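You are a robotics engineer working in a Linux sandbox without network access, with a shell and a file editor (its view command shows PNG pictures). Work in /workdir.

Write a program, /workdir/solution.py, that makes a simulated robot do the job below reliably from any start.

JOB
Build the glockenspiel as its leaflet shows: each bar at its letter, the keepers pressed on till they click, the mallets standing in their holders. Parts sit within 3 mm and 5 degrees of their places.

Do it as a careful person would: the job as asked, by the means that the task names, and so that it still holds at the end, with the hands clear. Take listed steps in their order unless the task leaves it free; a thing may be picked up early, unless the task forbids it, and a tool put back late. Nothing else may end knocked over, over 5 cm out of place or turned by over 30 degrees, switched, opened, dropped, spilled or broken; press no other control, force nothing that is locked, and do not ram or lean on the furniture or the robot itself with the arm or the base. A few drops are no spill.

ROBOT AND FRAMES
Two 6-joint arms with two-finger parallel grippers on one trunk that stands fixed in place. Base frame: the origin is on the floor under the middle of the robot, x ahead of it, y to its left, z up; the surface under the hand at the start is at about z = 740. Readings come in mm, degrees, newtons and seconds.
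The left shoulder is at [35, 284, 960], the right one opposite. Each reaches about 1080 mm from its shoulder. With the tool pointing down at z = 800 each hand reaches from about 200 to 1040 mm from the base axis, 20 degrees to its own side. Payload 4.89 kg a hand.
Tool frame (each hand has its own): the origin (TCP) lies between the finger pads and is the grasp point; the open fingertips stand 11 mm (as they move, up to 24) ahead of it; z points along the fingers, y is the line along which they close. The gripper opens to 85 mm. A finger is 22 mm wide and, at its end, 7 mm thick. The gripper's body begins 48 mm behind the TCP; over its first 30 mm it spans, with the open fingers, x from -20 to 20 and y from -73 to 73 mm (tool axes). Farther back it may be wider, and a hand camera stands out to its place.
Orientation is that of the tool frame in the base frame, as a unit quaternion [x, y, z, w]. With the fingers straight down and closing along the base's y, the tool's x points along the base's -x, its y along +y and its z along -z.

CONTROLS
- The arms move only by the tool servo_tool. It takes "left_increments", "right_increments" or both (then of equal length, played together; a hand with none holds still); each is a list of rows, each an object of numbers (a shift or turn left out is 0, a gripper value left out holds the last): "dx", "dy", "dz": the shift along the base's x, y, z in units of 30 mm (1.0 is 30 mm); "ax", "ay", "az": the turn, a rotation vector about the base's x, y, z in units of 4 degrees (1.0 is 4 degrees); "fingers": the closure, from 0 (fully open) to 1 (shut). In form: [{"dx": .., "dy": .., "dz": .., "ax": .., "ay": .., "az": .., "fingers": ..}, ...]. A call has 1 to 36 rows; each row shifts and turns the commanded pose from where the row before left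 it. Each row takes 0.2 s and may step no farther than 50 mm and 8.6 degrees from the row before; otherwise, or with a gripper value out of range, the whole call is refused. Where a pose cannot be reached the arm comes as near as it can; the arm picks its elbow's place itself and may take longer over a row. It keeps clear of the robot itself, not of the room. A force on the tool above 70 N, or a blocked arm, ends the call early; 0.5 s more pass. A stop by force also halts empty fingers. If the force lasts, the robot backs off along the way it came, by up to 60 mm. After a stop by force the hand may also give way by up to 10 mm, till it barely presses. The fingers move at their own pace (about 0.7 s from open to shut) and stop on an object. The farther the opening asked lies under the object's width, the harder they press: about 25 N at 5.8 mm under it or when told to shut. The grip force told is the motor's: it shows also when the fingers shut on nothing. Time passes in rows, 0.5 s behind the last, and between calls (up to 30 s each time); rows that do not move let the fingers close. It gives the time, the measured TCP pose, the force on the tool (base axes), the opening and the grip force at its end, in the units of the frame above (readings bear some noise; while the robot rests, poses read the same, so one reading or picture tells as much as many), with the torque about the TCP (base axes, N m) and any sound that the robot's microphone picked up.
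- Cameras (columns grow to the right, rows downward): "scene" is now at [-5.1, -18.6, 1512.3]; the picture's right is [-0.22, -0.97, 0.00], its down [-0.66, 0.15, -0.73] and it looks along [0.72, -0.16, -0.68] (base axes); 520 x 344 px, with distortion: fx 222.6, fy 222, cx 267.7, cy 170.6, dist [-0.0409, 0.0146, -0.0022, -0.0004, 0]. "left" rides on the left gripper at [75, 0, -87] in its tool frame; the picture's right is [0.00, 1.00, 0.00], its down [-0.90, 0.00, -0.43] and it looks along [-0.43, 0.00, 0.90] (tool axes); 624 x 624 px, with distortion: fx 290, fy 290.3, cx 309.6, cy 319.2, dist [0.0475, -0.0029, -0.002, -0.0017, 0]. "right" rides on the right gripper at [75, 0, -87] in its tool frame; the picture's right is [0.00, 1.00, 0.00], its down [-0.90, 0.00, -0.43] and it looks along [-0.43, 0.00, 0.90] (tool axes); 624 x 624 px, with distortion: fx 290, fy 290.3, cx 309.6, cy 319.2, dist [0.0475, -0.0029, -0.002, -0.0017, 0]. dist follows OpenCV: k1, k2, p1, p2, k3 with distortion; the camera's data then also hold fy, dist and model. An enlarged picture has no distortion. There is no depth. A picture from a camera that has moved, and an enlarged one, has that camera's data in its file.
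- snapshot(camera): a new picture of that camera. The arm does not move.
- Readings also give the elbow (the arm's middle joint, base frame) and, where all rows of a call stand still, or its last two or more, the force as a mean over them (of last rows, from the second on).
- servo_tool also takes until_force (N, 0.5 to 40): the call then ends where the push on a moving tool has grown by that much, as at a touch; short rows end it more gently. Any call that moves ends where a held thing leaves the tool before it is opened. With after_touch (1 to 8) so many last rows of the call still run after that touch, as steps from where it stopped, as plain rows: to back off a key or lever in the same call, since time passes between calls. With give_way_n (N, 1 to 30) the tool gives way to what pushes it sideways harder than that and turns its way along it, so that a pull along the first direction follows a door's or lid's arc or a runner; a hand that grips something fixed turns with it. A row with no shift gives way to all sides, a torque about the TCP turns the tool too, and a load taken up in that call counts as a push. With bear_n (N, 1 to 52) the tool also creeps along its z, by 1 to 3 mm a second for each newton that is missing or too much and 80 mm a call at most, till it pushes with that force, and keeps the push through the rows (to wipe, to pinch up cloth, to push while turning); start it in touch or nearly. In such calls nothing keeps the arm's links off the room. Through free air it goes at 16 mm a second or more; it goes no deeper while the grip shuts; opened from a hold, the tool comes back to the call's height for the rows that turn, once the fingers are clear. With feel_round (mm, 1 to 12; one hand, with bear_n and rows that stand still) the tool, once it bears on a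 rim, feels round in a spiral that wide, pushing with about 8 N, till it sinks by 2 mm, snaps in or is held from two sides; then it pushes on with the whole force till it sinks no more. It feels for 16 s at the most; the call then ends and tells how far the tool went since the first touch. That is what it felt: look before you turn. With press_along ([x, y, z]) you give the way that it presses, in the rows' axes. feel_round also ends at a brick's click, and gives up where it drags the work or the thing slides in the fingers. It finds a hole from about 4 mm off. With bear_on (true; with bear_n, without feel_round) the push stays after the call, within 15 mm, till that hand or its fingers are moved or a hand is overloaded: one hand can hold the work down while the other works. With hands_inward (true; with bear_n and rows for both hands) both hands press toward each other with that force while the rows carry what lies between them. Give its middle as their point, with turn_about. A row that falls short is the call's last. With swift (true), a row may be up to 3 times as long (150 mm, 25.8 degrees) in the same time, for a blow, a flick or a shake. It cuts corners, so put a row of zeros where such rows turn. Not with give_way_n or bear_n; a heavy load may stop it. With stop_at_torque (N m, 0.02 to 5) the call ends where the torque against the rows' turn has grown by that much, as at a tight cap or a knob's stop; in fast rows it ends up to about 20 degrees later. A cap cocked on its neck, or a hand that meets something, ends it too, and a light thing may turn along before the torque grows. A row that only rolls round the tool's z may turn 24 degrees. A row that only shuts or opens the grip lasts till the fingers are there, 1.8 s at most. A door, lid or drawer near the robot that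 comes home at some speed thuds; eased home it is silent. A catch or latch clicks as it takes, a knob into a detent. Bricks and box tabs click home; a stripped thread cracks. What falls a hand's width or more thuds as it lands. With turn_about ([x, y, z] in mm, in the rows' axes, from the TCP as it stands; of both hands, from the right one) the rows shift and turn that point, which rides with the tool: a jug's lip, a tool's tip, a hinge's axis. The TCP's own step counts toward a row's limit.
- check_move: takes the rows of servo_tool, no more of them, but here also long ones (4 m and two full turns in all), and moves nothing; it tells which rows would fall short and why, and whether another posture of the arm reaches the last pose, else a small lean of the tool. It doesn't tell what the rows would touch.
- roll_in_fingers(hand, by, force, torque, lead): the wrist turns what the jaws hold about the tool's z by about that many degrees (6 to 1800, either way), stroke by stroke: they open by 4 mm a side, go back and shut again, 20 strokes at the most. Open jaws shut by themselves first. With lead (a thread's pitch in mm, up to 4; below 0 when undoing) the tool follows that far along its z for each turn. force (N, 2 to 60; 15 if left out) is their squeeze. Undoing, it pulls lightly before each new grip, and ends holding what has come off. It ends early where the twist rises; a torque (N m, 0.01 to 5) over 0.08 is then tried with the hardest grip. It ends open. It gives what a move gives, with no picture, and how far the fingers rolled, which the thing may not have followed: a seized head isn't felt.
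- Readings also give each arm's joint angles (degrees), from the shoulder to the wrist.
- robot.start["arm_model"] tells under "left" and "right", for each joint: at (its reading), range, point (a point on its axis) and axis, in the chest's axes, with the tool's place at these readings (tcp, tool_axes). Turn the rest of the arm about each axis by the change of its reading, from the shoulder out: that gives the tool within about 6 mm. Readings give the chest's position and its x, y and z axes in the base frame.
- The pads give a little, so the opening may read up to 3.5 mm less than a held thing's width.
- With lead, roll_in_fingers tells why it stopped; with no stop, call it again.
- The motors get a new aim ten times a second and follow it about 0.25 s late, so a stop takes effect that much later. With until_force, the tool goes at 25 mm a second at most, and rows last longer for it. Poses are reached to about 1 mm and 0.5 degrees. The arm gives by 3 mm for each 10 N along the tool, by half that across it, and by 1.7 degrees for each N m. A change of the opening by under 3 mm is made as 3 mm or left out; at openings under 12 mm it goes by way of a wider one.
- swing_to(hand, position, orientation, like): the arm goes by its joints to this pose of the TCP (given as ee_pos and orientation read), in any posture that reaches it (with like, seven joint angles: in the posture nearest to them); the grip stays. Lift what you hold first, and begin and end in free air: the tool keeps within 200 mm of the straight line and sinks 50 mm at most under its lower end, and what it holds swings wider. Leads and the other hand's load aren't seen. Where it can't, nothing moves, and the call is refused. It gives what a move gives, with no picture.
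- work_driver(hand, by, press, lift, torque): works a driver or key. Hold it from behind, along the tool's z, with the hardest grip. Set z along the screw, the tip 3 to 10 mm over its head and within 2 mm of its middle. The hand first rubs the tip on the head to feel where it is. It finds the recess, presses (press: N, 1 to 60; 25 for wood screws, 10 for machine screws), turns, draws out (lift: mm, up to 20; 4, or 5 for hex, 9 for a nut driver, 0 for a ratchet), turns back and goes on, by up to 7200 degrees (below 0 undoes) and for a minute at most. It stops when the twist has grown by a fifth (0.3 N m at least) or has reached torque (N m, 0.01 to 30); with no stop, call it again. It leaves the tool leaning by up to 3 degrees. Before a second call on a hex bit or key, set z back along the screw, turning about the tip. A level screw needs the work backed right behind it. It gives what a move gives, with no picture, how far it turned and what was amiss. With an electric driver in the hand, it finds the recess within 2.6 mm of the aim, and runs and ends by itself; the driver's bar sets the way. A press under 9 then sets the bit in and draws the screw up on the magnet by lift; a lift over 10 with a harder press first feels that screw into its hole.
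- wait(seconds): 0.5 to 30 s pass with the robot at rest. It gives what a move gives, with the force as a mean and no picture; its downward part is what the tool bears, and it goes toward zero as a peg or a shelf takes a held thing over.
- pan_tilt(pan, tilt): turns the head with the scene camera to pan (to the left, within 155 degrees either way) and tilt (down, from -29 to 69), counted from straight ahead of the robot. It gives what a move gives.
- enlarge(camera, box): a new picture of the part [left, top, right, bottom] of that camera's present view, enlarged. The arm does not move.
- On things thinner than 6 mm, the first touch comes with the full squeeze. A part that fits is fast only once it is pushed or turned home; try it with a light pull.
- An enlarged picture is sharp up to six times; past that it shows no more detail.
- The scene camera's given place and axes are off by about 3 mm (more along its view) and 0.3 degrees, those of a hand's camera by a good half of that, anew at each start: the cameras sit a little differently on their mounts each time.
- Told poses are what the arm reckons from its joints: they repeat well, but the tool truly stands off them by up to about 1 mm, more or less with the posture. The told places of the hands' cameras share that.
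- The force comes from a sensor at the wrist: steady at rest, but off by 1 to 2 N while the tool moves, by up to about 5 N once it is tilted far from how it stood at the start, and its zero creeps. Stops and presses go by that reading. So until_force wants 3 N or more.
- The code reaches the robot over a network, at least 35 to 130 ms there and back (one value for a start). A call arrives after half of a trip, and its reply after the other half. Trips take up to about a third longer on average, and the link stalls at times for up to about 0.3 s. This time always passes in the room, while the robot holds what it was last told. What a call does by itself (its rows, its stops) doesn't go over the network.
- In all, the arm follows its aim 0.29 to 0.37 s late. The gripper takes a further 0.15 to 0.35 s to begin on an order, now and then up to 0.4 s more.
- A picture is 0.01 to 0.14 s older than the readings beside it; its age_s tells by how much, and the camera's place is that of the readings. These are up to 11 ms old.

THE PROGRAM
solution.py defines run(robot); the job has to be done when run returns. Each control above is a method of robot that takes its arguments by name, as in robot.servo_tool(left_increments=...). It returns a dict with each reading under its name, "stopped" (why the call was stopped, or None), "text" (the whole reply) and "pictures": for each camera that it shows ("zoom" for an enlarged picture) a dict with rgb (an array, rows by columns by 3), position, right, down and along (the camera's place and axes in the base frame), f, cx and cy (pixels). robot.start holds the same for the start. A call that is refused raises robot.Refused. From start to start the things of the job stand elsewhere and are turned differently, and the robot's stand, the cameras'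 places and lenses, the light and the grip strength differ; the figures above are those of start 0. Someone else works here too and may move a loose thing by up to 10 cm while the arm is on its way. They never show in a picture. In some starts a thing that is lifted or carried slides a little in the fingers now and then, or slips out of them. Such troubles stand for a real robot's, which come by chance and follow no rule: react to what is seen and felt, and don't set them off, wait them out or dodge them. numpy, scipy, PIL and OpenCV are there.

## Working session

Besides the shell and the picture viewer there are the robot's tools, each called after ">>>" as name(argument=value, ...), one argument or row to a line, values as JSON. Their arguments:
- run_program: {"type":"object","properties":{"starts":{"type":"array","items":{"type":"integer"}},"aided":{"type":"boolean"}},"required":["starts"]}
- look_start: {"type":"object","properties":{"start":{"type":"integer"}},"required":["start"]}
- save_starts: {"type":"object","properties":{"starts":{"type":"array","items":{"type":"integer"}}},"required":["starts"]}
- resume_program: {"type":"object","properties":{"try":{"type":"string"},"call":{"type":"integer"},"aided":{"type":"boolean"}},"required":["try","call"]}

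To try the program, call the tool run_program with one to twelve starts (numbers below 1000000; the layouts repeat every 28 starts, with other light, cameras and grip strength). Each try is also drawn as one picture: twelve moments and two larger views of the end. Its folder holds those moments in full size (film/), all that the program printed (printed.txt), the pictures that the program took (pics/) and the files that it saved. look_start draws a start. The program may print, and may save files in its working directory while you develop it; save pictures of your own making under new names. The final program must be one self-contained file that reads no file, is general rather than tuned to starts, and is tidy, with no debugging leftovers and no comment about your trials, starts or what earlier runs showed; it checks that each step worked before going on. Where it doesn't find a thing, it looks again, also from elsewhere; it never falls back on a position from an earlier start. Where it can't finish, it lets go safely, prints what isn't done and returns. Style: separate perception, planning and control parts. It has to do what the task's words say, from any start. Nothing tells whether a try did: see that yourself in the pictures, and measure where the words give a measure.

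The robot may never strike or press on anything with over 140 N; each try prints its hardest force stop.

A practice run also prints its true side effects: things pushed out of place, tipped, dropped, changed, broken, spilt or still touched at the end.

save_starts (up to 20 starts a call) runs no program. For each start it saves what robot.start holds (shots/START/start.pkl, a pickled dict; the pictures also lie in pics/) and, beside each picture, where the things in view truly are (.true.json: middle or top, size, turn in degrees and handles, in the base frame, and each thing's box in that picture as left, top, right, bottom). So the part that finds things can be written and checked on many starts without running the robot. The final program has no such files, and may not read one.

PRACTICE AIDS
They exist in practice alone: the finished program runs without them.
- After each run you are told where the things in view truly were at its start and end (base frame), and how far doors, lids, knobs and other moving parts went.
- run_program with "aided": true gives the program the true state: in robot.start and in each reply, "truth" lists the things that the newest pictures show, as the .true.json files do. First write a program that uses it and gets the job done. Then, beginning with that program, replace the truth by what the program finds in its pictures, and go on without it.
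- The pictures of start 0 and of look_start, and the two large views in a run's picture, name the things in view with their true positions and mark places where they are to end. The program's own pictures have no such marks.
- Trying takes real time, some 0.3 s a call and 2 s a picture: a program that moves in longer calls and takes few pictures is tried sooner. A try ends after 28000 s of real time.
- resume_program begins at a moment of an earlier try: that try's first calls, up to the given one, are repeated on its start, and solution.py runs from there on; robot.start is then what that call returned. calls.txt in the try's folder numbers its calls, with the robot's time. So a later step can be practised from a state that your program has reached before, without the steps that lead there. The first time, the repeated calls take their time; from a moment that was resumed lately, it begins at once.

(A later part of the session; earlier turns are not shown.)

View /workdir/v/a.png

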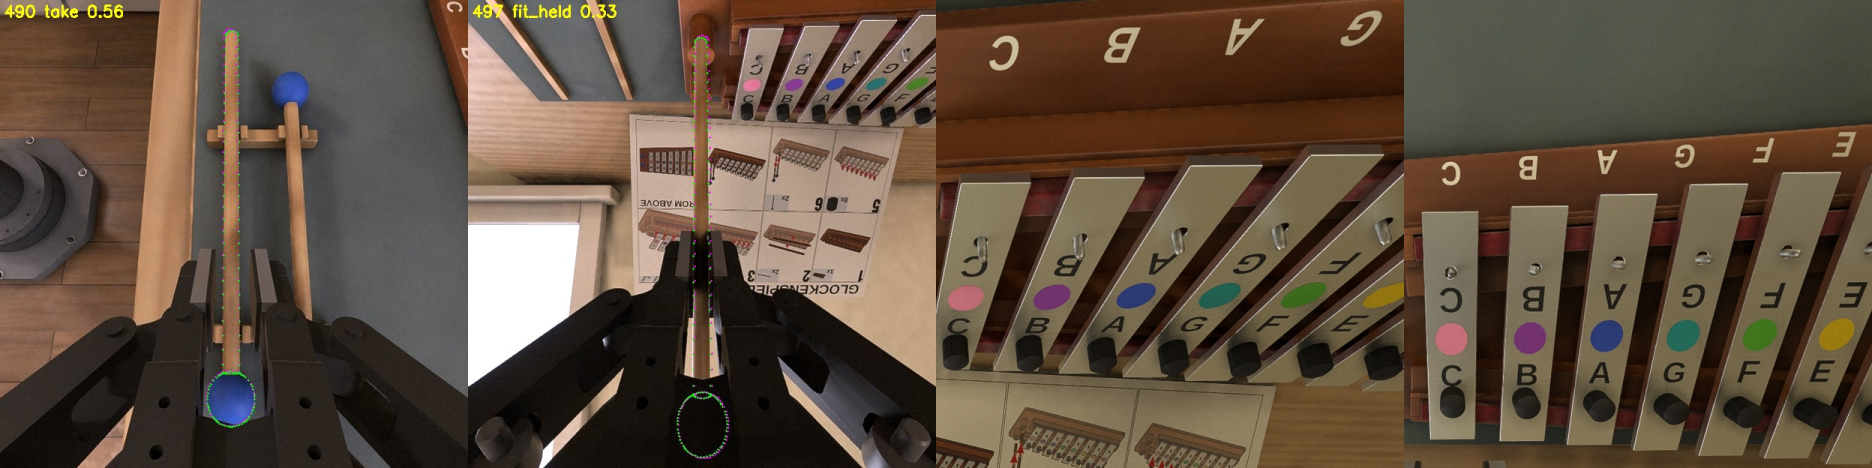

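```bash
cd /workdir && ls && wc -l src/*.py && cat src/a_base.py src/b_kit.py
```

```text
ba1.py
cols.py
dev.py
e0.py
e1.py
e2.py
e3.py
e4.py
lg.sh
lib0.py
lib1.py
m2.py
m3.py
m4.py
m5.py
main.py
mk.py
mo.py
pics
reach.py
runs
sets.pkl
shots
solution.py
src
start0
t1.py
t2.py
t3.py
t4.py
t5.py
t6.py
tools.py
v
   68 src/a_base.py
  120 src/b_kit.py
  177 src/c_see.py
  207 src/d_find.py
  180 src/e_plan.py
  128 src/f_move.py
  286 src/g_job.py
 1166 total
"""Builds the glockenspiel of the leaflet: felts, bars, keepers, mallets.

Units are mm, degrees and newtons. A pose is a 4 x 4 matrix in the base frame.
A hand's pose is that of its shut fingertips; unturned, the fingers point down
and close along y, and the camera rides on the -x side.
"""
import itertools
from dataclasses import dataclass, replace

import cv2
import numpy as np
from scipy import ndimage
from scipy.optimize import least_squares
from scipy.spatial.transform import Rotation


class Trouble(Exception):
    """A step did not go as planned."""


# =============================================================================
# Geometry
# =============================================================================
def pose(xyz=(0, 0, 0), yaw=0.0, pitch=0.0, roll=0.0):
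    result = np.eye(4)
    result[:3, :3] = Rotation.from_euler("ZXY", [yaw, roll, pitch], degrees=True).as_matrix()
    result[:3, 3] = xyz
    return result


def angles(where):
    """Yaw, pitch and roll of a pose."""
    yaw, roll, pitch = Rotation.from_matrix(where[:3, :3]).as_euler("ZXY", degrees=True)
    return np.array([yaw, pitch, roll])


def nudged(where, change):
    """The pose after a shift along and a turn about its own axes."""
    step = np.eye(4)
    step[:3, :3] = Rotation.from_rotvec(change[3:], degrees=True).as_matrix()
    step[:3, 3] = change[:3]
    return where @ step


def shifted(where, shift):
    return pose(shift) @ where


def raised(where, height):
    return shifted(where, (0, 0, height))


def place(where, points):
    return np.asarray(points, float) @ where[:3, :3].T + where[:3, 3]


def difference(start, end):
    """Shift and rotation vector, in base axes, from one pose to another."""
    turn = Rotation.from_matrix(end[:3, :3] @ start[:3, :3].T).as_rotvec(degrees=True)
    return end[:3, 3] - start[:3, 3], turn


def lattice(xs, ys, zs=(0.0,)):
    return np.stack(np.meshgrid(xs, ys, zs, indexing="ij"), -1).astype(float)


inverse = np.linalg.inv
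length = np.linalg.norm


def box(half_x, half_y, half_z):
    return lattice((-half_x, half_x), (-half_y, half_y), (-half_z, half_z)).reshape(-1, 3)


def ring(radius, z, x=0.0):
    turn = np.linspace(0, 2 * np.pi, max(4 * round(1.3 * radius), 12), endpoint=False)
    return np.stack([x + radius * np.cos(turn), radius * np.sin(turn), np.full(len(turn), z)], 1)


# =============================================================================
# The robot's hand
# =============================================================================
FINGERTIP = 23.6
FULL_GAP = 85.0
SERVO_SHIFT, SERVO_TURN = 1.0, 0.5
TCP_IN_HAND = pose((0, 0, FINGERTIP), pitch=180)
HAND_BODY = np.vstack([lattice((-93, -66), (-25, 0, 25), (109,)).reshape(-1, 3),
                       lattice((-20, 20), (-60, 60), (71,)).reshape(-1, 3), [[58, -25, 89], [58, 25, 89]]])
PLAY = 7.0


def finger_points(gap):
    across = gap / 2 + np.array([0, 3.5, 7])
    return lattice(np.linspace(-11, 11, 7), np.r_[-across, across], (0, 5, 10)).reshape(-1, 3)


# =============================================================================
# The kit. The frame's origin lies on its plate amid the pins; its x points
# away from the letters and its y towards the low C. Felts and bars lie along
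# their own x; keepers and mallets stand along their own z.
# =============================================================================
@dataclass(frozen=True, eq=False)
class Kind:
    """A sort of part: `solids` are convex point sets, `marks` flat figures on it."""
    family: str
    name: str
    width: float
    solids: tuple
    marks: tuple = ()

    @property
    def corners(self):
        return np.vstack(self.solids)

    @property
    def size(self):
        return np.ptp(self.corners, axis=0).max()


NOTES = ("low C", "D", "E", "F", "G", "A", "B", "high C")
DOT_HUES = np.array([2, 24, 48, 105, 175, 228, 295, 342])
BAR_LENGTHS = 160 * 2 ** (-np.array([0, 2, 4, 5, 7, 9, 11, 12]) / 24)
HOLE_OFFSETS = 0.276 * BAR_LENGTHS
STATIONS = 133.0 - 38.0 * np.arange(8)
LETTERS = np.array([[-88.74, 133.78, 0], [-86.60, 95.68, 0], [-84.54, 57.91, 0],
                    [-81.59, 20.08, 0], [-80.55, -18.48, 0], [-78.73, -56.61, 0],
                    [-76.23, -94.31, 0], [-74.15, -132.09, 0]])
ROUGH_PLATE_HEIGHT = 761.0
TABLE_Z, MAT_Z, RACK_Z, CHANNEL_Z, FELT_Z, HOLDER_Z, PIN_Z = -21.0, -13.0, -5.0, 19.0, 29.0, 30.0, 43.0

FELT = Kind("felt", "felt strip", 10, (box(150, 5, 5),))
BARS = tuple(Kind("bar", f"{note} bar", 25, (box(span / 2, 12.5, 2.5),),
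                  (ring(8, 2.5), ring(2.5, 2.5, -hole), ring(2.5, 2.5, hole), box(span / 2, 12.5, 0) + [0, 0, 2.5]))
             for note, span, hole in zip(NOTES, BAR_LENGTHS, HOLE_OFFSETS))
KEEPER = Kind("keeper", "keeper", 13, (np.vstack([ring(6.5, -7), ring(6.5, 5), ring(4.2, 7)]),))
MALLET_HEAD, MALLET_END = 75.0, -132.0
MALLET = Kind("mallet", "mallet", 8,
              (np.vstack([ring(11 * np.cos(a), MALLET_HEAD + 11 * np.sin(a)) for a in np.radians(range(-85, 90, 10))]),
               np.vstack([ring(4, MALLET_HEAD - 11), ring(4, MALLET_END + 1), ring(3, MALLET_END)])))


@dataclass(eq=False)
class Part:
    """A part as it was seen; `support` is the share of its outline that the picture bears out."""
    kind: Kind
    pose: np.ndarray
    support: float = 1.0
    picture: object = None

    @property
    def middle(self):
        return self.pose[:3, 3]

    @property
    def corners(self):
        return place(self.pose, self.kind.corners)

    @property
    def foot(self):
        return self.corners[:, 2].min()

    def surroundings(self, margin):
        """The corners of a level box around the part."""
        low, high = self.corners.min(0), self.corners.max(0)
        return box(*((high - low) / 2 + (margin, margin, 0))) + (low + high) / 2


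@dataclass(frozen=True, eq=False)
class Seat:
    """A part's place in the frame; over the last `depth` mm of its way down the part is guided."""
    name: str
    kind: Kind
    pose: np.ndarray
    depth: float


SEATS = (Seat("far felt strip", FELT, pose((49, 0, CHANNEL_Z + 5), 87.22), 4),
         Seat("near felt strip", FELT, pose((-49, 0, CHANNEL_Z + 5), 92.78), 4),
         *(Seat(bar.name, bar, pose((0, y, FELT_Z + 2.5)), 14) for bar, y in zip(BARS, STATIONS)),
         *(Seat(f"keeper of {note}", KEEPER, pose((x, y, FELT_Z + 12.2)), 9)
           for note, x, y in zip(NOTES, HOLE_OFFSETS, STATIONS)),
         Seat("far mallet", MALLET, pose((22, -180.7, -MALLET_END)), 30),
         Seat("near mallet", MALLET, pose((-30, -180.7, -MALLET_END)), 30))


def over_plate(points, margin=0.0):
    """Whether points, given in the frame's axes, lie over its plate."""
    return (np.abs(points[..., 0]) < 95 + margin) & (np.abs(points[..., 1] + 20) < 180 + margin)
```

```bash
cd /workdir && cat src/c_see.py
```

```text
# =============================================================================
# Perception
# =============================================================================
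class Picture:
    """A hand camera's picture; `mount` corrects its told pose and `gains` its colours."""

    def __init__(self, data, mount=np.zeros(6), gains=np.ones(3)):
        self.rgb = (np.asarray(data["rgb"])[..., :3] * gains).astype(np.float32)
        self.told = np.eye(4)
        axes = np.array([data["right"], data["down"], data["along"]], float).T
        self.told[:3, :3] = Rotation.from_matrix(axes).as_matrix()
        self.told[:3, 3] = data["position"]
        self.camera = nudged(self.told, mount)
        self.focal = np.array([data["f"], data.get("fy", data["f"])], float)
        self.middle = np.array([data["cx"], data["cy"]], float) - 0.5
        self.distortion = np.array(data.get("dist", np.zeros(5)), float)

    @property
    def eye(self):
        return self.camera[:3, 3]

    def pixels(self, points):
        local = place(inverse(self.camera), points)
        depth = np.maximum(local[..., 2], 1e-3)
        x, y = np.clip(local[..., 0] / depth, -2, 2), np.clip(local[..., 1] / depth, -2, 2)
        k1, k2, p1, p2, k3 = self.distortion
        r2 = x * x + y * y
        gain = 1 + r2 * (k1 + r2 * (k2 + r2 * k3))
        bent = np.stack([x * gain + 2 * p1 * x * y + p2 * (r2 + 2 * x * x),
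                         y * gain + 2 * p2 * x * y + p1 * (r2 + 2 * y * y)], -1)
        return bent * self.focal + self.middle

    def shows(self, points):
        pixels = self.pixels(points)
        return np.all((pixels > 1) & (pixels < np.array(self.rgb.shape[1::-1]) - 2), -1)

    def colours(self, points):
        """The colours at a 2-D array of points; black outside the picture."""
        pixels = self.pixels(points).astype(np.float32)
        return np.maximum(cv2.remap(self.rgb, pixels, None, cv2.INTER_CUBIC), 0)

    def at_height(self, points, z):
        """Where the lines of sight through these points meet a level plane."""
        rays = np.asarray(points, float) - self.eye
        return self.eye + rays * ((z - self.eye[2]) / rays[..., 2])[..., None]


class Plan:
    """A picture redrawn as seen from above on the x-y plane of a pose."""

    def __init__(self, picture, plane, half_x, half_y, cell):
        self.plane, self.cell = plane, cell
        self.corner = -np.array([half_x, half_y], float)
        grid = lattice(np.arange(-half_x, half_x + 1e-6, cell), np.arange(-half_y, half_y + 1e-6, cell))
        self.points = place(plane, grid[:, :, 0])
        self.rgb = picture.colours(self.points)
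        self.seen = picture.shows(self.points)

    def point(self, index):
        return place(self.plane, [*(self.corner + np.asarray(index) * self.cell), 0])

    def blobs(self, mask, least, most):
        """Middle, long side, short side, heading and cells of each patch with an area in this range."""
        count, labels, stats, middles = cv2.connectedComponentsWithStats((mask & self.seen).astype(np.uint8))
        for label in range(1, count):
            if least <= stats[label, cv2.CC_STAT_AREA] * self.cell ** 2 <= most:
                cells = np.nonzero(labels == label)
                spread, axes = np.linalg.eigh(np.cov(cells))
                short, long = np.sqrt(12 * np.maximum(spread, 0)) * self.cell
                along = self.plane[:3, :2] @ axes[:, 1]
                heading = np.degrees(np.arctan2(along[1], along[0]))
                yield self.point(middles[label][::-1]), long, short, heading, cells


def tints(rgb):
    """Red and blue against green, as logarithms: the same in light and shade."""
    logs = np.log(rgb + 6)
    return logs[..., 0] - logs[..., 1], logs[..., 2] - logs[..., 1]


def is_brown(rgb):
    red, blue = tints(rgb)
    return (red > 0.3) & (blue < -0.1)


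def search_frame(picture):
    """The frame's rough pose, from its row of eight pale letters on brown wood."""
    centre = picture.at_height(place(picture.camera, [0, 0, 100]), ROUGH_PLATE_HEIGHT)
    plan = Plan(picture, pose(centre), 350, 400, 1.0)
    green = cv2.GaussianBlur(plan.rgb[..., 1], (0, 0), 1.0)
    ground = cv2.morphologyEx(green, cv2.MORPH_OPEN, np.ones((15, 15)))
    brown = cv2.blur(is_brown(plan.rgb).astype(np.float32), (19, 19))
    for contrast in (1.7, 1.45, 2.1):
        pale = (green > contrast * ground + 8) & (brown > 0.45)
        marks = np.array([b[0] for b in plan.blobs(pale, 15, 170) if b[1] < 19 and b[2] > 4]).reshape(-1, 3)
        row = LETTERS[0] - LETTERS[-1]
        for first, last in itertools.permutations(marks, 2):
            span = first - last
            if abs(length(span) - length(row)) > 15:
                continue
            expected = last + np.outer(np.linspace(0, 1, 8), span)
            if (length(expected[:, None] - marks, axis=2).min(1) < 4).sum() < 8:
                continue
            frame = pose(yaw=np.degrees(np.arctan2(span[1], span[0]) - np.arctan2(row[1], row[0])))
            frame = shifted(frame, (first + last) / 2 - place(frame, LETTERS[[0, -1]].mean(0)))
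            sides = [is_brown(Plan(picture, frame @ pose((x, 0, 0)), 6, 120, 3).rgb).mean() for x in (-55, -110)]
            if sides[0] > sides[1] + 0.2:
                return frame
    return None


def read_letters(picture, frame):
    """The middles of the letters that show whole near their places: (number, point) pairs."""
    found = []
    for number, letter in enumerate(LETTERS):
        middle = place(frame, letter)
        for reach in (12.0, 7.5, 7.5):
            plan = Plan(picture, shifted(frame, middle - frame[:3, 3]), reach, reach, 0.3)
            green = plan.rgb[..., 1]
            ground, ink = np.percentile(green, (35, 97))
            weight = np.clip((green - ground) / max(ink - ground, 1) - 0.25, 0, 0.6)
            if not plan.seen.all() or ink < 1.3 * ground + 8:
                break
            middle = plan.point(ndimage.center_of_mass(weight))
        else:
            rim = np.ones(green.shape, bool)
            rim[3:-3, 3:-3] = False
            clean = is_brown(plan.rgb[rim]).mean() > 0.9 and (weight[rim] > 0.15).mean() < 0.02
            if clean and 18 < (weight > 0.25).sum() * plan.cell ** 2 < 85:
                found.append((number, middle))
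    return found


def sight_misses(camera, told, seen, points):
    """By how many mm the lines of sight from `told` through `seen` miss these points, were the camera at `camera`."""
    rays = place(inverse(told), seen)
    rays /= length(rays, axis=-1, keepdims=True)
    return np.cross(rays, place(inverse(camera), points))


def track_frame(picture, frame):
    """The frame's pose as this picture shows it, or None if too few letters show."""
    letters = read_letters(picture, frame)
    if len(letters) < 3:
        return None
    numbers, seen = map(np.array, zip(*letters))
    spread = np.array([3, 3, 0.7, 0.1, 0.01, 1.0])

    def misses(change):
        points = place(nudged(frame, change), LETTERS[numbers])
        return np.r_[sight_misses(picture.camera, picture.camera, seen, points).ravel() / 0.15, change / spread]

    fit = least_squares(misses, np.zeros(6), loss="soft_l1", x_scale=spread)
    if np.median(length(fit.fun[:-6].reshape(-1, 3), axis=1)) > 4:
        return None
    tracked = nudged(frame, fit.x)
    return pose(tracked[:3, 3], angles(tracked)[0])


def calibrate(pictures, frame):
    """The camera's mounting error and the frame's pose, from the letters in several views."""
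    views = [(picture, *map(np.array, zip(*letters))) for picture in pictures
             if len(letters := read_letters(picture, frame)) >= 3]
    if len(views) < 3:
        raise Trouble("too few views of the letters")
    spread = np.array([1.5, 1.5, 3, 0.2, 0.2, 0.2, 30, 30, 30, 10])

    def misses(guess):
        moved = frame @ pose(guess[6:9], guess[9])
        parts = [sight_misses(nudged(picture.told, guess[:6]), picture.camera, seen,
                              place(moved, LETTERS[numbers])).ravel() / 0.6 for picture, numbers, seen in views]
        return np.concatenate([*parts, guess / spread])

    guess = least_squares(misses, np.zeros(10), loss="soft_l1", x_scale=spread).x
    return guess[:6], frame @ pose(guess[6:9], guess[9])
```

```bash
cd /workdir && cat src/d_find.py
```

```text
MAT_GREY = 70.0


def colour_gains(picture, frame):
    """Gains that make the mat in front of the frame a plain grey."""
    plan = Plan(picture, frame @ pose((-150, 0, MAT_Z)), 50, 150, 2.0)
    red, _ = tints(plan.rgb)
    return MAT_GREY / np.median(plan.rgb[plan.seen & (red < np.percentile(red[plan.seen], 50))], axis=0)


def outline(picture, kind, where):
    """Points along the part's outline in its own axes, with the outline's direction at each."""
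    points, directions = [], []
    for cloud in kind.solids + kind.marks:
        local = place(inverse(picture.camera) @ where, cloud)
        flat = local[:, :2] / np.maximum(local[:, 2:], 5)
        corners = cloud[cv2.convexHull(flat.astype(np.float32) * 1000, returnPoints=False)[:, 0]]
        sides = np.roll(corners, -1, axis=0) - corners
        counts = np.clip(np.round(length(sides, axis=1) / 1.3), 1, 30).astype(int)
        shares = np.concatenate([(np.arange(count) + 0.5) / count for count in counts])
        sides = sides.repeat(counts, axis=0)
        points.append(corners.repeat(counts, axis=0) + sides * shares[:, None])
        directions.append(sides / length(sides, axis=1, keepdims=True))
    return np.vstack(points), np.vstack(directions)


def nearest_edges(picture, points, directions, reach):
    """For each point, the edge across its direction: pixel, normal, pixels per mm, and strength."""
    pixels = picture.pixels(points)
    tangents = picture.pixels(points + 0.1 * directions) - pixels
    tangents /= np.maximum(length(tangents, axis=1, keepdims=True), 1e-9)
    normals = tangents[:, ::-1] * [1, -1]
    scale = picture.focal[0] / np.maximum(place(inverse(picture.camera), points)[:, 2], 5)
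    step = np.maximum(reach * scale / 16, 0.3)
    offsets = np.arange(-20, 21)
    across = pixels[:, None] + normals[:, None] * (step[:, None] * offsets)[..., None]
    profile = sum(cv2.remap(picture.rgb, (across + aside * tangents[:, None]).astype(np.float32), None,
                            cv2.INTER_LINEAR) for aside in (-1.5, 0, 1.5)) / 3
    slope = length(ndimage.gaussian_filter1d(profile, 1.5, axis=1, order=1), axis=2)
    contrast = slope * 4 / (ndimage.gaussian_filter1d(length(profile, axis=2), 3, axis=1) + 15)
    peaks = (slope >= np.roll(slope, 1, 1)) & (slope >= np.roll(slope, -1, 1)) & (np.abs(offsets) < 18)
    best = np.argmax(np.sqrt(contrast) * peaks * np.exp(-0.5 * (offsets / 11) ** 2), axis=1).clip(1, 39)
    index = np.arange(len(points))
    before, at, after = (slope[index, best + k] for k in (-1, 0, 1))
    offset = offsets[best] + np.clip(0.5 * (after - before) / np.maximum(2 * at - before - after, 1e-6), -0.5, 0.5)
    strength = np.clip(contrast[index, best] / 0.15, 0, 1) * picture.shows(points)
    return pixels + normals * (offset * step)[:, None], normals, scale, strength


def fit_part(picture, kind, guess, spread, reach=4.0):
    """Moves the part's outline onto the picture's edges; `spread` says how far off the guess may be."""
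    change, spread = np.zeros(6), np.asarray(spread, float)
    for reach in np.geomspace(reach, 0.6, 6):
        where = nudged(guess, change)
        points, directions = outline(picture, kind, where)
        edges, normals, scale, strength = nearest_edges(picture, place(where, points),
                                                        directions @ where[:3, :3].T, reach)

        def misses(trial):
            return np.sum((picture.pixels(place(nudged(guess, trial), points)) - edges) * normals, 1) / scale

        slopes = np.stack([misses(change + 0.01 * axis) - misses(change) for axis in np.eye(6)], 1) / 0.01
        tolerance = max(0.25 * reach, 0.4 / np.median(scale))
        for _ in range(4):
            miss = misses(change)
            weight = strength / (tolerance ** 2 + miss ** 2) / 2
            change = change - np.linalg.solve(slopes.T * weight @ slopes + np.diag(spread ** -2),
                                              slopes.T @ (weight * miss) + change / spread ** 2)
    on_edge = strength * np.exp(-0.5 * (misses(change) / tolerance) ** 2)
    return Part(kind, nudged(guess, change), on_edge.mean(), picture)


def best_fit(picture, kind, guesses, spread, reach=4.0):
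    return max((fit_part(picture, kind, guess, spread, reach) for guess in guesses), key=lambda part: part.support)


def strip_heading(picture, middle, radii, half_width):
    """The direction in which a strip of this width runs from the point."""
    headings = np.arange(0, 360, 1.0)
    grid = lattice(radii, np.array([-1, 1]).repeat(2) * half_width + [-2.5, 2, -2, 2.5]).reshape(-1, 3)
    colours = picture.colours(np.stack([place(pose(middle, heading), grid) for heading in headings]))
    logs = np.log(colours + 10).reshape(len(headings), -1, 4, 3)
    edges = np.minimum(length(logs[:, :, 0] - logs[:, :, 1], axis=2), length(logs[:, :, 2] - logs[:, :, 3], axis=2))
    return headings[np.argmax(ndimage.gaussian_filter1d(np.minimum(edges, 0.8).mean(1), 1, mode="wrap"))]


def find_felts(picture, plan, plate):
    red, blue = tints(plan.rgb)
    for middle, long, short, heading, _ in plan.blobs((red > 0.6) & (red + blue > 0.7), 1200, 9000):
        if long > 230 and short < 25:
            guesses = [pose(picture.at_height(middle, plate + z + 5), heading) for z in (MAT_Z, CHANNEL_Z)]
            yield best_fit(picture, FELT, guesses, (8, 3, 8, 3, 3, 2), 6.0)


def find_bars(picture, plan, plate):
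    red, blue = tints(plan.rgb)
    dots = []
    for strength in (0.75, 0.5, 0.3, 0.18):
        for middle, long, short, _, cells in plan.blobs(np.hypot(red, blue) > strength, 120, 420):
            if long < 1.35 * short and len(cells[0]) * plan.cell ** 2 > 0.95 * long * short \
                    and all(length(middle - dot) > 10 for dot, _ in dots):
                dots.append((middle, np.median(plan.rgb[cells], axis=0)))
    for middle, colour in dots:
        hue = cv2.cvtColor(np.float32([[colour]]), cv2.COLOR_RGB2HSV)[0, 0, 0]
        off = np.abs((DOT_HUES - hue + 180) % 360 - 180)
        heading = strip_heading(picture, middle, np.arange(-52, 53, 4), 12.5)
        guesses = [pose(picture.at_height(middle, plate + z + 5) - [0, 0, 2.5], heading)
                   for z in (RACK_Z, MAT_Z, FELT_Z)]
        fits = [best_fit(picture, BARS[note], guesses, (3, 3, 8, 2, 4, 3)) for note in np.flatnonzero(off < off.min() + 12)]
        yield max(fits, key=lambda part: part.support)


def find_keepers(picture, plan, plate):
    bright = np.where(picture.shows(plan.points), plan.rgb.max(2), MAT_GREY)
    shade = np.log(cv2.GaussianBlur(bright, (0, 0), 1.2 / plan.cell) + 6)

    def around(radius):
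        steps = np.round(ring(radius, 0)[::round(radius / 3), :2] / plan.cell).astype(int)
        return np.sort([np.roll(shade, step, (0, 1)) for step in steps], axis=0)

    darkness = around(12.5)[3] - around(4.0)[-3]
    peaks = (darkness == ndimage.maximum_filter(darkness, round(14 / plan.cell))) & (darkness > 0.22)
    for index in np.argwhere(peaks & plan.seen & (np.hypot(*tints(cv2.blur(plan.rgb, (5, 5)))) < 0.45)):
        middles = [picture.at_height(plan.point(index), plate + z + 7) for z in (MAT_Z, TABLE_Z, FELT_Z + 5)]
        keeper = best_fit(picture, KEEPER, [pose(middle) for middle in middles], (3, 3, 3, 2, 2, 0.01), 3.0)
        if keeper.support < 0.9:
            guesses = [pose(middles[0], heading, 90) for heading in range(-180, 180, 45)]
            lying = best_fit(picture, KEEPER, guesses, (5, 3, 3, 25, 2, 0.01), 3.0)
            keeper = lying if lying.support > keeper.support + 0.05 else keeper
        if keeper.support > 0.65:
            yield keeper


def find_mallets(picture, plan, plate):
    red, blue = tints(plan.rgb)
    for middle, long, short, _, _ in plan.blobs((blue > 0.4) & (red < 0.1), 290, 1000):
        if long < 1.8 * short:
            ball = picture.at_height(middle, plate + MAT_Z + 13)
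            heading = strip_heading(picture, ball, np.arange(20, 195, 4), 4) + 180
            guesses = [pose(ball, heading, pitch) @ pose((0, 0, -MALLET_HEAD)) for pitch in (90, 88)]
            yield best_fit(picture, MALLET, guesses, (6, 3, 3, 2, 3, 0.01))


FINDERS = {"felt": find_felts, "bar": find_bars, "keeper": find_keepers, "mallet": find_mallets}


def find_parts(picture, frame, area, families=tuple(FINDERS)):
    """The parts of these families that lie between the points of `area`."""
    low, high = area.min(0), area.max(0)
    half = (high - low)[:2] / 2
    plan = Plan(picture, pose((low + high) / 2), *half, max(half.max() / 330, 0.4))
    plan.seen &= place(inverse(frame), plan.points)[..., 0] < 135
    return [part for family in families for part in FINDERS[family](picture, plan, frame[2, 3]) if part.support > 0.4]


def grounded(part, plate):
    """The part fitted anew as lying flat or standing straight on the nearest of the kit's levels, if it does."""
    yaw, pitch, roll = angles(part.pose)
    if part.kind is MALLET:
        return part
    if part.kind is KEEPER:
        axis = part.pose[:3, 2]
        tilt = np.degrees(np.arccos(axis[2]))
        square = pose(part.middle, np.degrees(np.arctan2(axis[1], axis[0])) * (tilt > 45), 90 * round(tilt / 90))
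    else:
        square = pose(part.middle, yaw)
    half_height = part.middle[2] - Part(part.kind, square).foot
    levels = plate + half_height + np.array([TABLE_Z, MAT_Z, *((RACK_Z,) if part.kind in BARS else ())])
    level = levels[np.argmin(np.abs(levels - part.middle[2]))]
    if abs(level - part.middle[2]) > 4 or length(difference(part.pose, square)[1][:2]) > 4 > (part.kind is KEEPER) * 9:
        return part
    square[:3, 3] = part.picture.at_height(part.middle, level)
    upright = np.abs(square[2, :3])
    spread = np.r_[2 - 1.9 * upright, 0.02 + 3 * upright]
    return fit_part(part.picture, part.kind, square, spread, 1.5)


def fit_held(picture, kind, guess, gap):
    """Where a held part is; felt and rubber are squashed to the width of the grip."""
    squash = (1, min((gap - 0.45) / kind.width, 1), 1) if kind in (FELT, KEEPER) else 1
    squashed = replace(kind, solids=tuple(solid * squash for solid in kind.solids))
    spread = {FELT: (0.05, 1, 0.5, 0.5, 1, 1), KEEPER: (1, 1, 1, 0.5, 2, 0.01)}.get(kind, (2, 1, 1.5, 1, 4, 1))
    return replace(fit_part(picture, squashed, guess, spread), kind=kind)


def shows_hole(keeper):
    """Whether the keeper's upper end has the hole in it."""
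    middle, rim = (keeper.picture.colours(place(keeper.pose, ring(radius, 7))[None]).mean() for radius in (1.0, 3.8))
    return middle < 0.7 * rim


def cluttered(picture, points, on_table):
    """Which of these points lie over something else than the bare mat, or the bare table."""
    red, blue = tints(picture.colours(points[None])[0])
    bare = blue < -0.25 if on_table else np.hypot(red, blue) < 0.25
    return ~bare & picture.shows(points)


def offset(part, where):
    """By how many mm the picture shows the part's outline off the outline that it would have at this pose."""
    seen, due = part.corners, place(where, part.kind.corners)
    if part.kind in (KEEPER, MALLET):
        ends = [[0, 0, z] for z in (part.kind.corners[:, 2].min(), part.kind.corners[:, 2].max())]
        seen, due = place(part.pose, ends), place(where, ends)
    return length(sight_misses(part.picture.camera, part.picture.camera, seen, due), axis=1).max()
```

```bash
cd /workdir && cat src/e_plan.py src/f_move.py
```

```text
# =============================================================================
# Planning
# =============================================================================
class Reach:
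    """Tells how far an arm is from being stretched out."""

    def __init__(self, model, chest):
        points, axes = np.array(model["point"], float), np.array(model["axis"], float)
        sideways = axes[1] / length(axes[1])
        flat = points - np.outer(points @ sideways, sideways)
        self.base = points[0] + chest
        self.links = length(flat[3] - flat[1]) + length(flat[4] - flat[3])
        self.offset = (points[5] - points[0]) @ sideways
        self.forearm_to_wrist = length(flat[6] - flat[5] - axes[6] * ((flat[6] - flat[5]) @ axes[6]))
        self.wrist_to_tip = abs((np.array(model["tcp"]) - points[5]) @ axes[6]) + FINGERTIP

    def spare(self, hand):
        up = hand[:3, 2]
        wrist = hand[:3, 3] + up * self.wrist_to_tip - self.base
        heading = np.arctan2(wrist[1], wrist[0]) - np.arcsin(np.clip(self.offset / length(wrist[:2]), -1, 1))
        ahead = np.array([np.cos(heading), np.sin(heading), 0])
        link = np.cross([-ahead[1], ahead[0], 0], up)
        end = wrist - self.forearm_to_wrist * link / length(link)
        return self.links - np.hypot(end @ ahead, end[2])

    def drawn_in(self, hand, margin=4.0):
        """The pose, moved towards the arm's base if it is out of reach."""
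        for _ in range(3):
            inward = (self.base - hand[:3, 3]) * [1, 1, 0]
            hand = shifted(hand, inward / length(inward) * max(0.0, margin - self.spare(hand)))
        return hand


def viewpoint(reach, point, distance, yaw=0.0, pitch=0.0, roll=0.0):
    """The hand pose whose camera shows the point clear of the fingers, leaning back if it must."""
    upright = pose((0, 0, 0), yaw, pitch, roll) @ pose((75 - 0.14 * distance, 0, distance - 111))
    inward = reach.base - point
    heading = np.degrees(np.arctan2(inward[1], inward[0]))
    for lean in range(0, 41, 4):
        hand = pose(point, heading, lean) @ pose(yaw=-heading) @ upright
        if reach.spare(hand) > 12:
            break
    return hand


def holds(part):
    """Hand poses, in the part's axes, in which it can be held; each with a cost."""
    def tip_height(corner_height, pitch):
        return corner_height - 11 * np.sin(np.radians(pitch))

    if part.kind is FELT:
        return [(pose((along, 0, tip_height(0.5, pitch)), 0, pitch), 0.2 * abs(along) - 0.4 * pitch)
                for along in (0, -38, 38) for pitch in (0, -10)]
    if part.kind in BARS:
        return [(pose((0, 0, -4), 0, pitch, roll), 0) for pitch in (0, -10, -15, -20, -25) for roll in range(-10, 11, 5)]
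    if part.kind is MALLET:
        return [(pose(pitch=pitch) @ pose((0, 0, -4), yaw), 0) for pitch, yaw in ((-50, 0), (-90, 0), (-90, 180))]
    if tilt(part.pose) < 45:
        return [(pose((-0.16 * pitch, 0, tip_height(-4.5, pitch)), 0, pitch), 0) for pitch in (0, -10, -15, -20, -25, -30)]
    return [(pose((-1, 0, -2), 0, 35 - tilt(part.pose)) @ pose(yaw=yaw), 0) for yaw in (0, 180)]


def tilt(where):
    return np.degrees(np.arccos(np.clip(where[2, 2], -1, 1)))


def twins(kind, where):
    """The poses in which the part looks as it does at this one."""
    spins = kind in (KEEPER, MALLET) and abs(where[2, 2]) > 0.7
    return [where @ pose(yaw=yaw) for yaw in range(0, 360, 15 if spins else 180)]


def strain(reach, frame, hand):
    """How awkward a hand pose is; without end if it is out of reach or the hand would hit something."""
    spare = min(reach.spare(hand), reach.spare(raised(hand, 30))) if hand[2, 2] > 0.5 else 0
    yaw, pitch, roll = angles(hand) if spare else np.zeros(3)
    body = place(inverse(frame) @ hand, HAND_BODY)
    if spare < 9 or abs(yaw) > 125 or np.any(body[:, 2] < np.where(over_plate(body, 15), PIN_Z + 6, 15)):
        return np.inf
    return 0.2 * abs(pitch) + 0.5 * abs(roll) + 0.02 * abs(yaw) + 0.4 * max(22 - spare, 0)


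@dataclass(eq=False)
class Transfer:
    """A hand takes a part at `start` and brings it to `end`; `hold` is the hand's pose in the part's axes."""
    cost: float
    hand: object
    kind: Kind
    hold: np.ndarray
    start: np.ndarray
    end: np.ndarray


class Planner:
    """Chooses the hand, the hold and, where one hold won't do, a place for changing it."""

    def __init__(self, hands):
        self.hands = hands
        self.blocked = []

    def grips(self, part, frame, hold):
        """Cost, part pose and hold of each way to take the part by this hold, the fingers clear of the ground."""
        local = place(inverse(frame), part.middle)
        on_table = part.foot - frame[2, 3] < TABLE_Z + 4
        ground = frame[2, 3] + (TABLE_Z if on_table else 0 if over_plate(local, -10) else MAT_Z)
        for start in twins(part.kind, part.pose):
            fingers = place(start @ hold, finger_points(part.kind.width + PLAY))
            lift = max(ground + 1.2 - fingers[:, 2].min(), 0)
            hand = raised(start @ hold, lift)
            if lift > 5 or hand[2, 2] < 0.5:
                continue
            cost = 3 * lift + 40 * sum(length(np.concatenate(difference(hand, other))) < 20 for other in self.blocked)
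            if part.picture:
                room = place(hand, finger_points(part.kind.width + PLAY + 3) * (1.15, 1, 1))
                cost += np.sum(cluttered(part.picture, room, on_table) & (room[:, 2] < ground + 17))
            yield cost, start, inverse(start) @ hand

    def transfer(self, part, frame, ends):
        """The easiest way to bring the part to one of these (cost, pose) pairs, or None."""
        best = Transfer(np.inf, *[None] * 5)
        for hold, hold_cost in holds(part):
            grips = list(self.grips(part, frame, hold))
            for hand in self.hands if grips else ():
                take, start, held = min(((cost + strain(hand.reach, frame, start @ held), start, held)
                                         for cost, start, held in grips), key=first)
                if take < best.cost:
                    put, end = min(((cost + strain(hand.reach, frame, end @ held) - np.trace(end.T[:3, :3] @ start[:3, :3]), end)
                                    for cost, end in ends), key=first)
                    put += 3
                    if hold_cost + take + put < best.cost:
                        best = Transfer(hold_cost + take + put, hand, part.kind, held, start, end)
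        return best if best.hand else None

    def to_seat(self, part, frame, seat):
        if part.kind is KEEPER and tilt(part.pose) > 45:
            return None
        rolls = (0, -5, 5, -10, 10, -15, 15, -20, 20) if seat.kind is FELT else (0,)
        ends = [(0.5 * abs(roll), resting(seat.kind, end @ pose(roll=roll), Part(seat.kind, end).foot))
                for end in twins(seat.kind, frame @ seat.pose) for roll in rolls]
        return self.transfer(part, frame, ends)

    def to_spot(self, part, frame, seat, spots):
        """The way to the spot from which the part gets to its seat best; a toppled keeper is turned towards upright."""
        ends = []
        for spot in spots:
            onward = self.to_seat(Part(part.kind, spot), frame, seat)
            cost = onward.cost if onward else 200
            if part.kind is KEEPER and tilt(part.pose) > 45:
                leaning = [pose(spot[:3, 3], yaw, tilt(part.pose) - 70) for yaw in range(0, 360, 30)]
                ends += [(cost, resting(KEEPER, end, Part(KEEPER, spot).foot)) for end in leaning]
            else:
                ends += [(cost, end) for end in twins(part.kind, spot)]
        return self.transfer(part, frame, ends) if ends else None


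def first(items):
    return items[0]


def resting(kind, where, level):
    """The pose, raised or lowered till the part's lowest point is at this level."""
    return raised(where, level - Part(kind, where).foot)


def free_spots(kind, frame, rack_slots, others):
    """Poses at which a part can be put down clear of the others: on the mat before the frame, or on a rack."""
    lying = pose(yaw=90, pitch=88 if kind is MALLET else 0)
    spots = [resting(kind, frame @ pose((x, y, 0)) @ lying, frame[2, 3] + MAT_Z)
             for x in (-130, -160) for y in ((-100, -20, 60) if kind is KEEPER else (-20,))]
    if kind in BARS:
        spots = [*rack_slots, *spots]

    def spine(part):
        ends = part.corners[np.argsort(part.kind.corners[:, np.ptp(part.kind.corners, axis=0).argmax()])[[0, -1]]]
        return np.linspace(*ends, 30)[:, :2]

    return [spot for spot in spots if all(
        length(spine(Part(kind, spot))[:, None] - spine(other), axis=2).min() > 24 for other in others)]


# =============================================================================
# Control
# =============================================================================
class Hand:
    """One arm with its gripper and camera."""

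    def __init__(self, robot, side):
        self.robot, self.side = robot, side
        self.reading = robot.start
        self.reach = Reach(robot.start["arm_model"][side], np.array(robot.start["chest position"]))
        self.mount, self.gains = np.zeros(6), np.ones(3)
        self.first_picture = Picture(robot.start["pictures"][side])
        self.camera_in_hand = inverse(self.pose) @ self.first_picture.camera

    @property
    def pose(self):
        tcp = pose(self.reading[f"{self.side}_ee_pos"])
        tcp[:3, :3] = Rotation.from_quat(self.reading[f"{self.side}_orientation"]).as_matrix()
        return tcp @ inverse(TCP_IN_HAND)

    @property
    def gap(self):
        return self.reading[f"{self.side}_finger_gap"]

    @property
    def force(self):
        return np.array(self.reading[f"{self.side}_ft_force"])

    @property
    def torque(self):
        return np.array(self.reading[f"{self.side}_ft_torque"])

    def as_first_seen(self, where, points):
        """Points that stand to the first picture as these would to a picture taken from `where`."""
        return place(self.first_picture.camera @ inverse(where @ self.camera_in_hand), points)

    def would_show(self, where, points):
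        return self.first_picture.shows(self.as_first_seen(where, points))

    def look(self, points):
        """An enlarged picture of that part of the view which holds these points."""
        pixels = self.first_picture.pixels(self.as_first_seen(self.pose, points))
        size = np.array(self.first_picture.rgb.shape[1::-1])
        low, high = np.clip(pixels.min(0) - 8, 0, size), np.clip(pixels.max(0) + 8, 0, size)
        side = np.clip((high - low).max(), size.min() / 6, size.min())
        corner = np.clip((low + high - side) / 2, 0, size - side)
        reply = self.robot.enlarge(camera=self.side, box=[int(edge) for edge in (*corner, *(corner + side))])
        return Picture(reply["pictures"]["zoom"], self.mount, self.gains)

    def play(self, rows, **options):
        """Runs rows in as many calls as they need; tells whether a force stopped them."""
        for first in range(0, len(rows), 36):
            self.reading = self.robot.servo_tool(**{f"{self.side}_increments": rows[first:first + 36]}, **options)
            if self.reading["stopped"]:
                return True
        return False

    def rows_through(self, poses):
        tcps = [where @ TCP_IN_HAND for where in (self.pose, *poses)]
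        return [row(*difference(a, b)) for a, b in zip(tcps, tcps[1:])]

    def move(self, *targets, gap=None, pace=30.0):
        """Glides through free air to each of these poses in turn."""
        path, start = [], self.pose
        for target in targets:
            path += glide(start, target, pace)
            start = target
        rows = self.rows_through([self.reach.drawn_in(where) for where in path])
        if gap is not None:
            rows[0]["fingers"] = 1 - gap / FULL_GAP
        if self.play(rows):
            raise Trouble(f"the {self.side} hand was stopped on its way")
        self.lag = self.pose[:3, 3] - self.reach.drawn_in(start)[:3, 3]

    def travel(self, target, height, gap=None, pace=30.0):
        """Goes up to this height, across, and down to the target."""
        start = self.pose
        corners = [raised(end, height - end[2, 3]) for end in (start, target) if end[2, 3] < height - 2]
        self.move(*corners, target, gap=gap, pace=pace)

    def settle(self, target):
        """Takes out what is left of the way to the target, in the servo's smallest steps."""
        for _ in range(4):
            shift, turn = difference(self.pose @ TCP_IN_HAND, target @ TCP_IN_HAND)
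            if length(shift) > 8:
                raise Trouble(f"the {self.side} hand does not get to its place")
            shift = np.round(shift / SERVO_SHIFT) * SERVO_SHIFT * (np.abs(shift) > 0.6 * SERVO_SHIFT)
            turn = np.round(turn / SERVO_TURN) * SERVO_TURN * (np.abs(turn) > 0.6 * SERVO_TURN)
            if not (shift.any() or turn.any()):
                return
            self.play([row(shift, turn), {}])

    def set_gap(self, gap):
        self.play([{"fingers": 1 - gap / FULL_GAP}])

    def holds(self, kind):
        return kind.width - 4 < self.gap < kind.width + 2.5 and self.reading[f"{self.side}_gripper_force"] > 5

    def feel(self, way, force, step=1.0):
        """Goes this way till it meets that force; tells how many mm of the way are left."""
        goal, count = self.pose[:3, 3] + way, int(np.ceil(length(way) / step))
        self.play([row(np.divide(way, count))] * count, until_force=force)
        return (goal - self.pose[:3, 3]) @ way / length(way)

    def bear(self, force, rows=({},) * 5, **options):
        """Pushes straight down with this force while the rows run."""
        self.play(list(rows), bear_n=force, press_along=[0, 0, -1], **options)

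    def heard_click(self):
        return any(line.startswith("heard") and ("snap" in line or "click" in line)
                   for line in self.reading["text"].splitlines())


def row(shift, turn=(0, 0, 0)):
    values = [*np.divide(shift, 30), *np.divide(turn, 4)]
    return {name: float(value) for name, value in zip(("dx", "dy", "dz", "ax", "ay", "az"), values)}


def glide(start, end, pace):
    """Poses along a straight way, one for each row, slow at both ends."""
    turn = angles(end) - angles(start)
    shift = end[:3, 3] - start[:3, 3]
    tcp_way = length(shift) + np.radians(np.abs(turn).sum()) * FINGERTIP
    count = int(np.ceil(max(tcp_way / pace, np.abs(turn).sum() / 5.0, 1)))
    shares = (1 - np.cos(np.pi * np.arange(1, count + 1) / count)) / 2
    return [pose(start[:3, 3] + share * shift, *(angles(start) + share * turn)) for share in shares]
```

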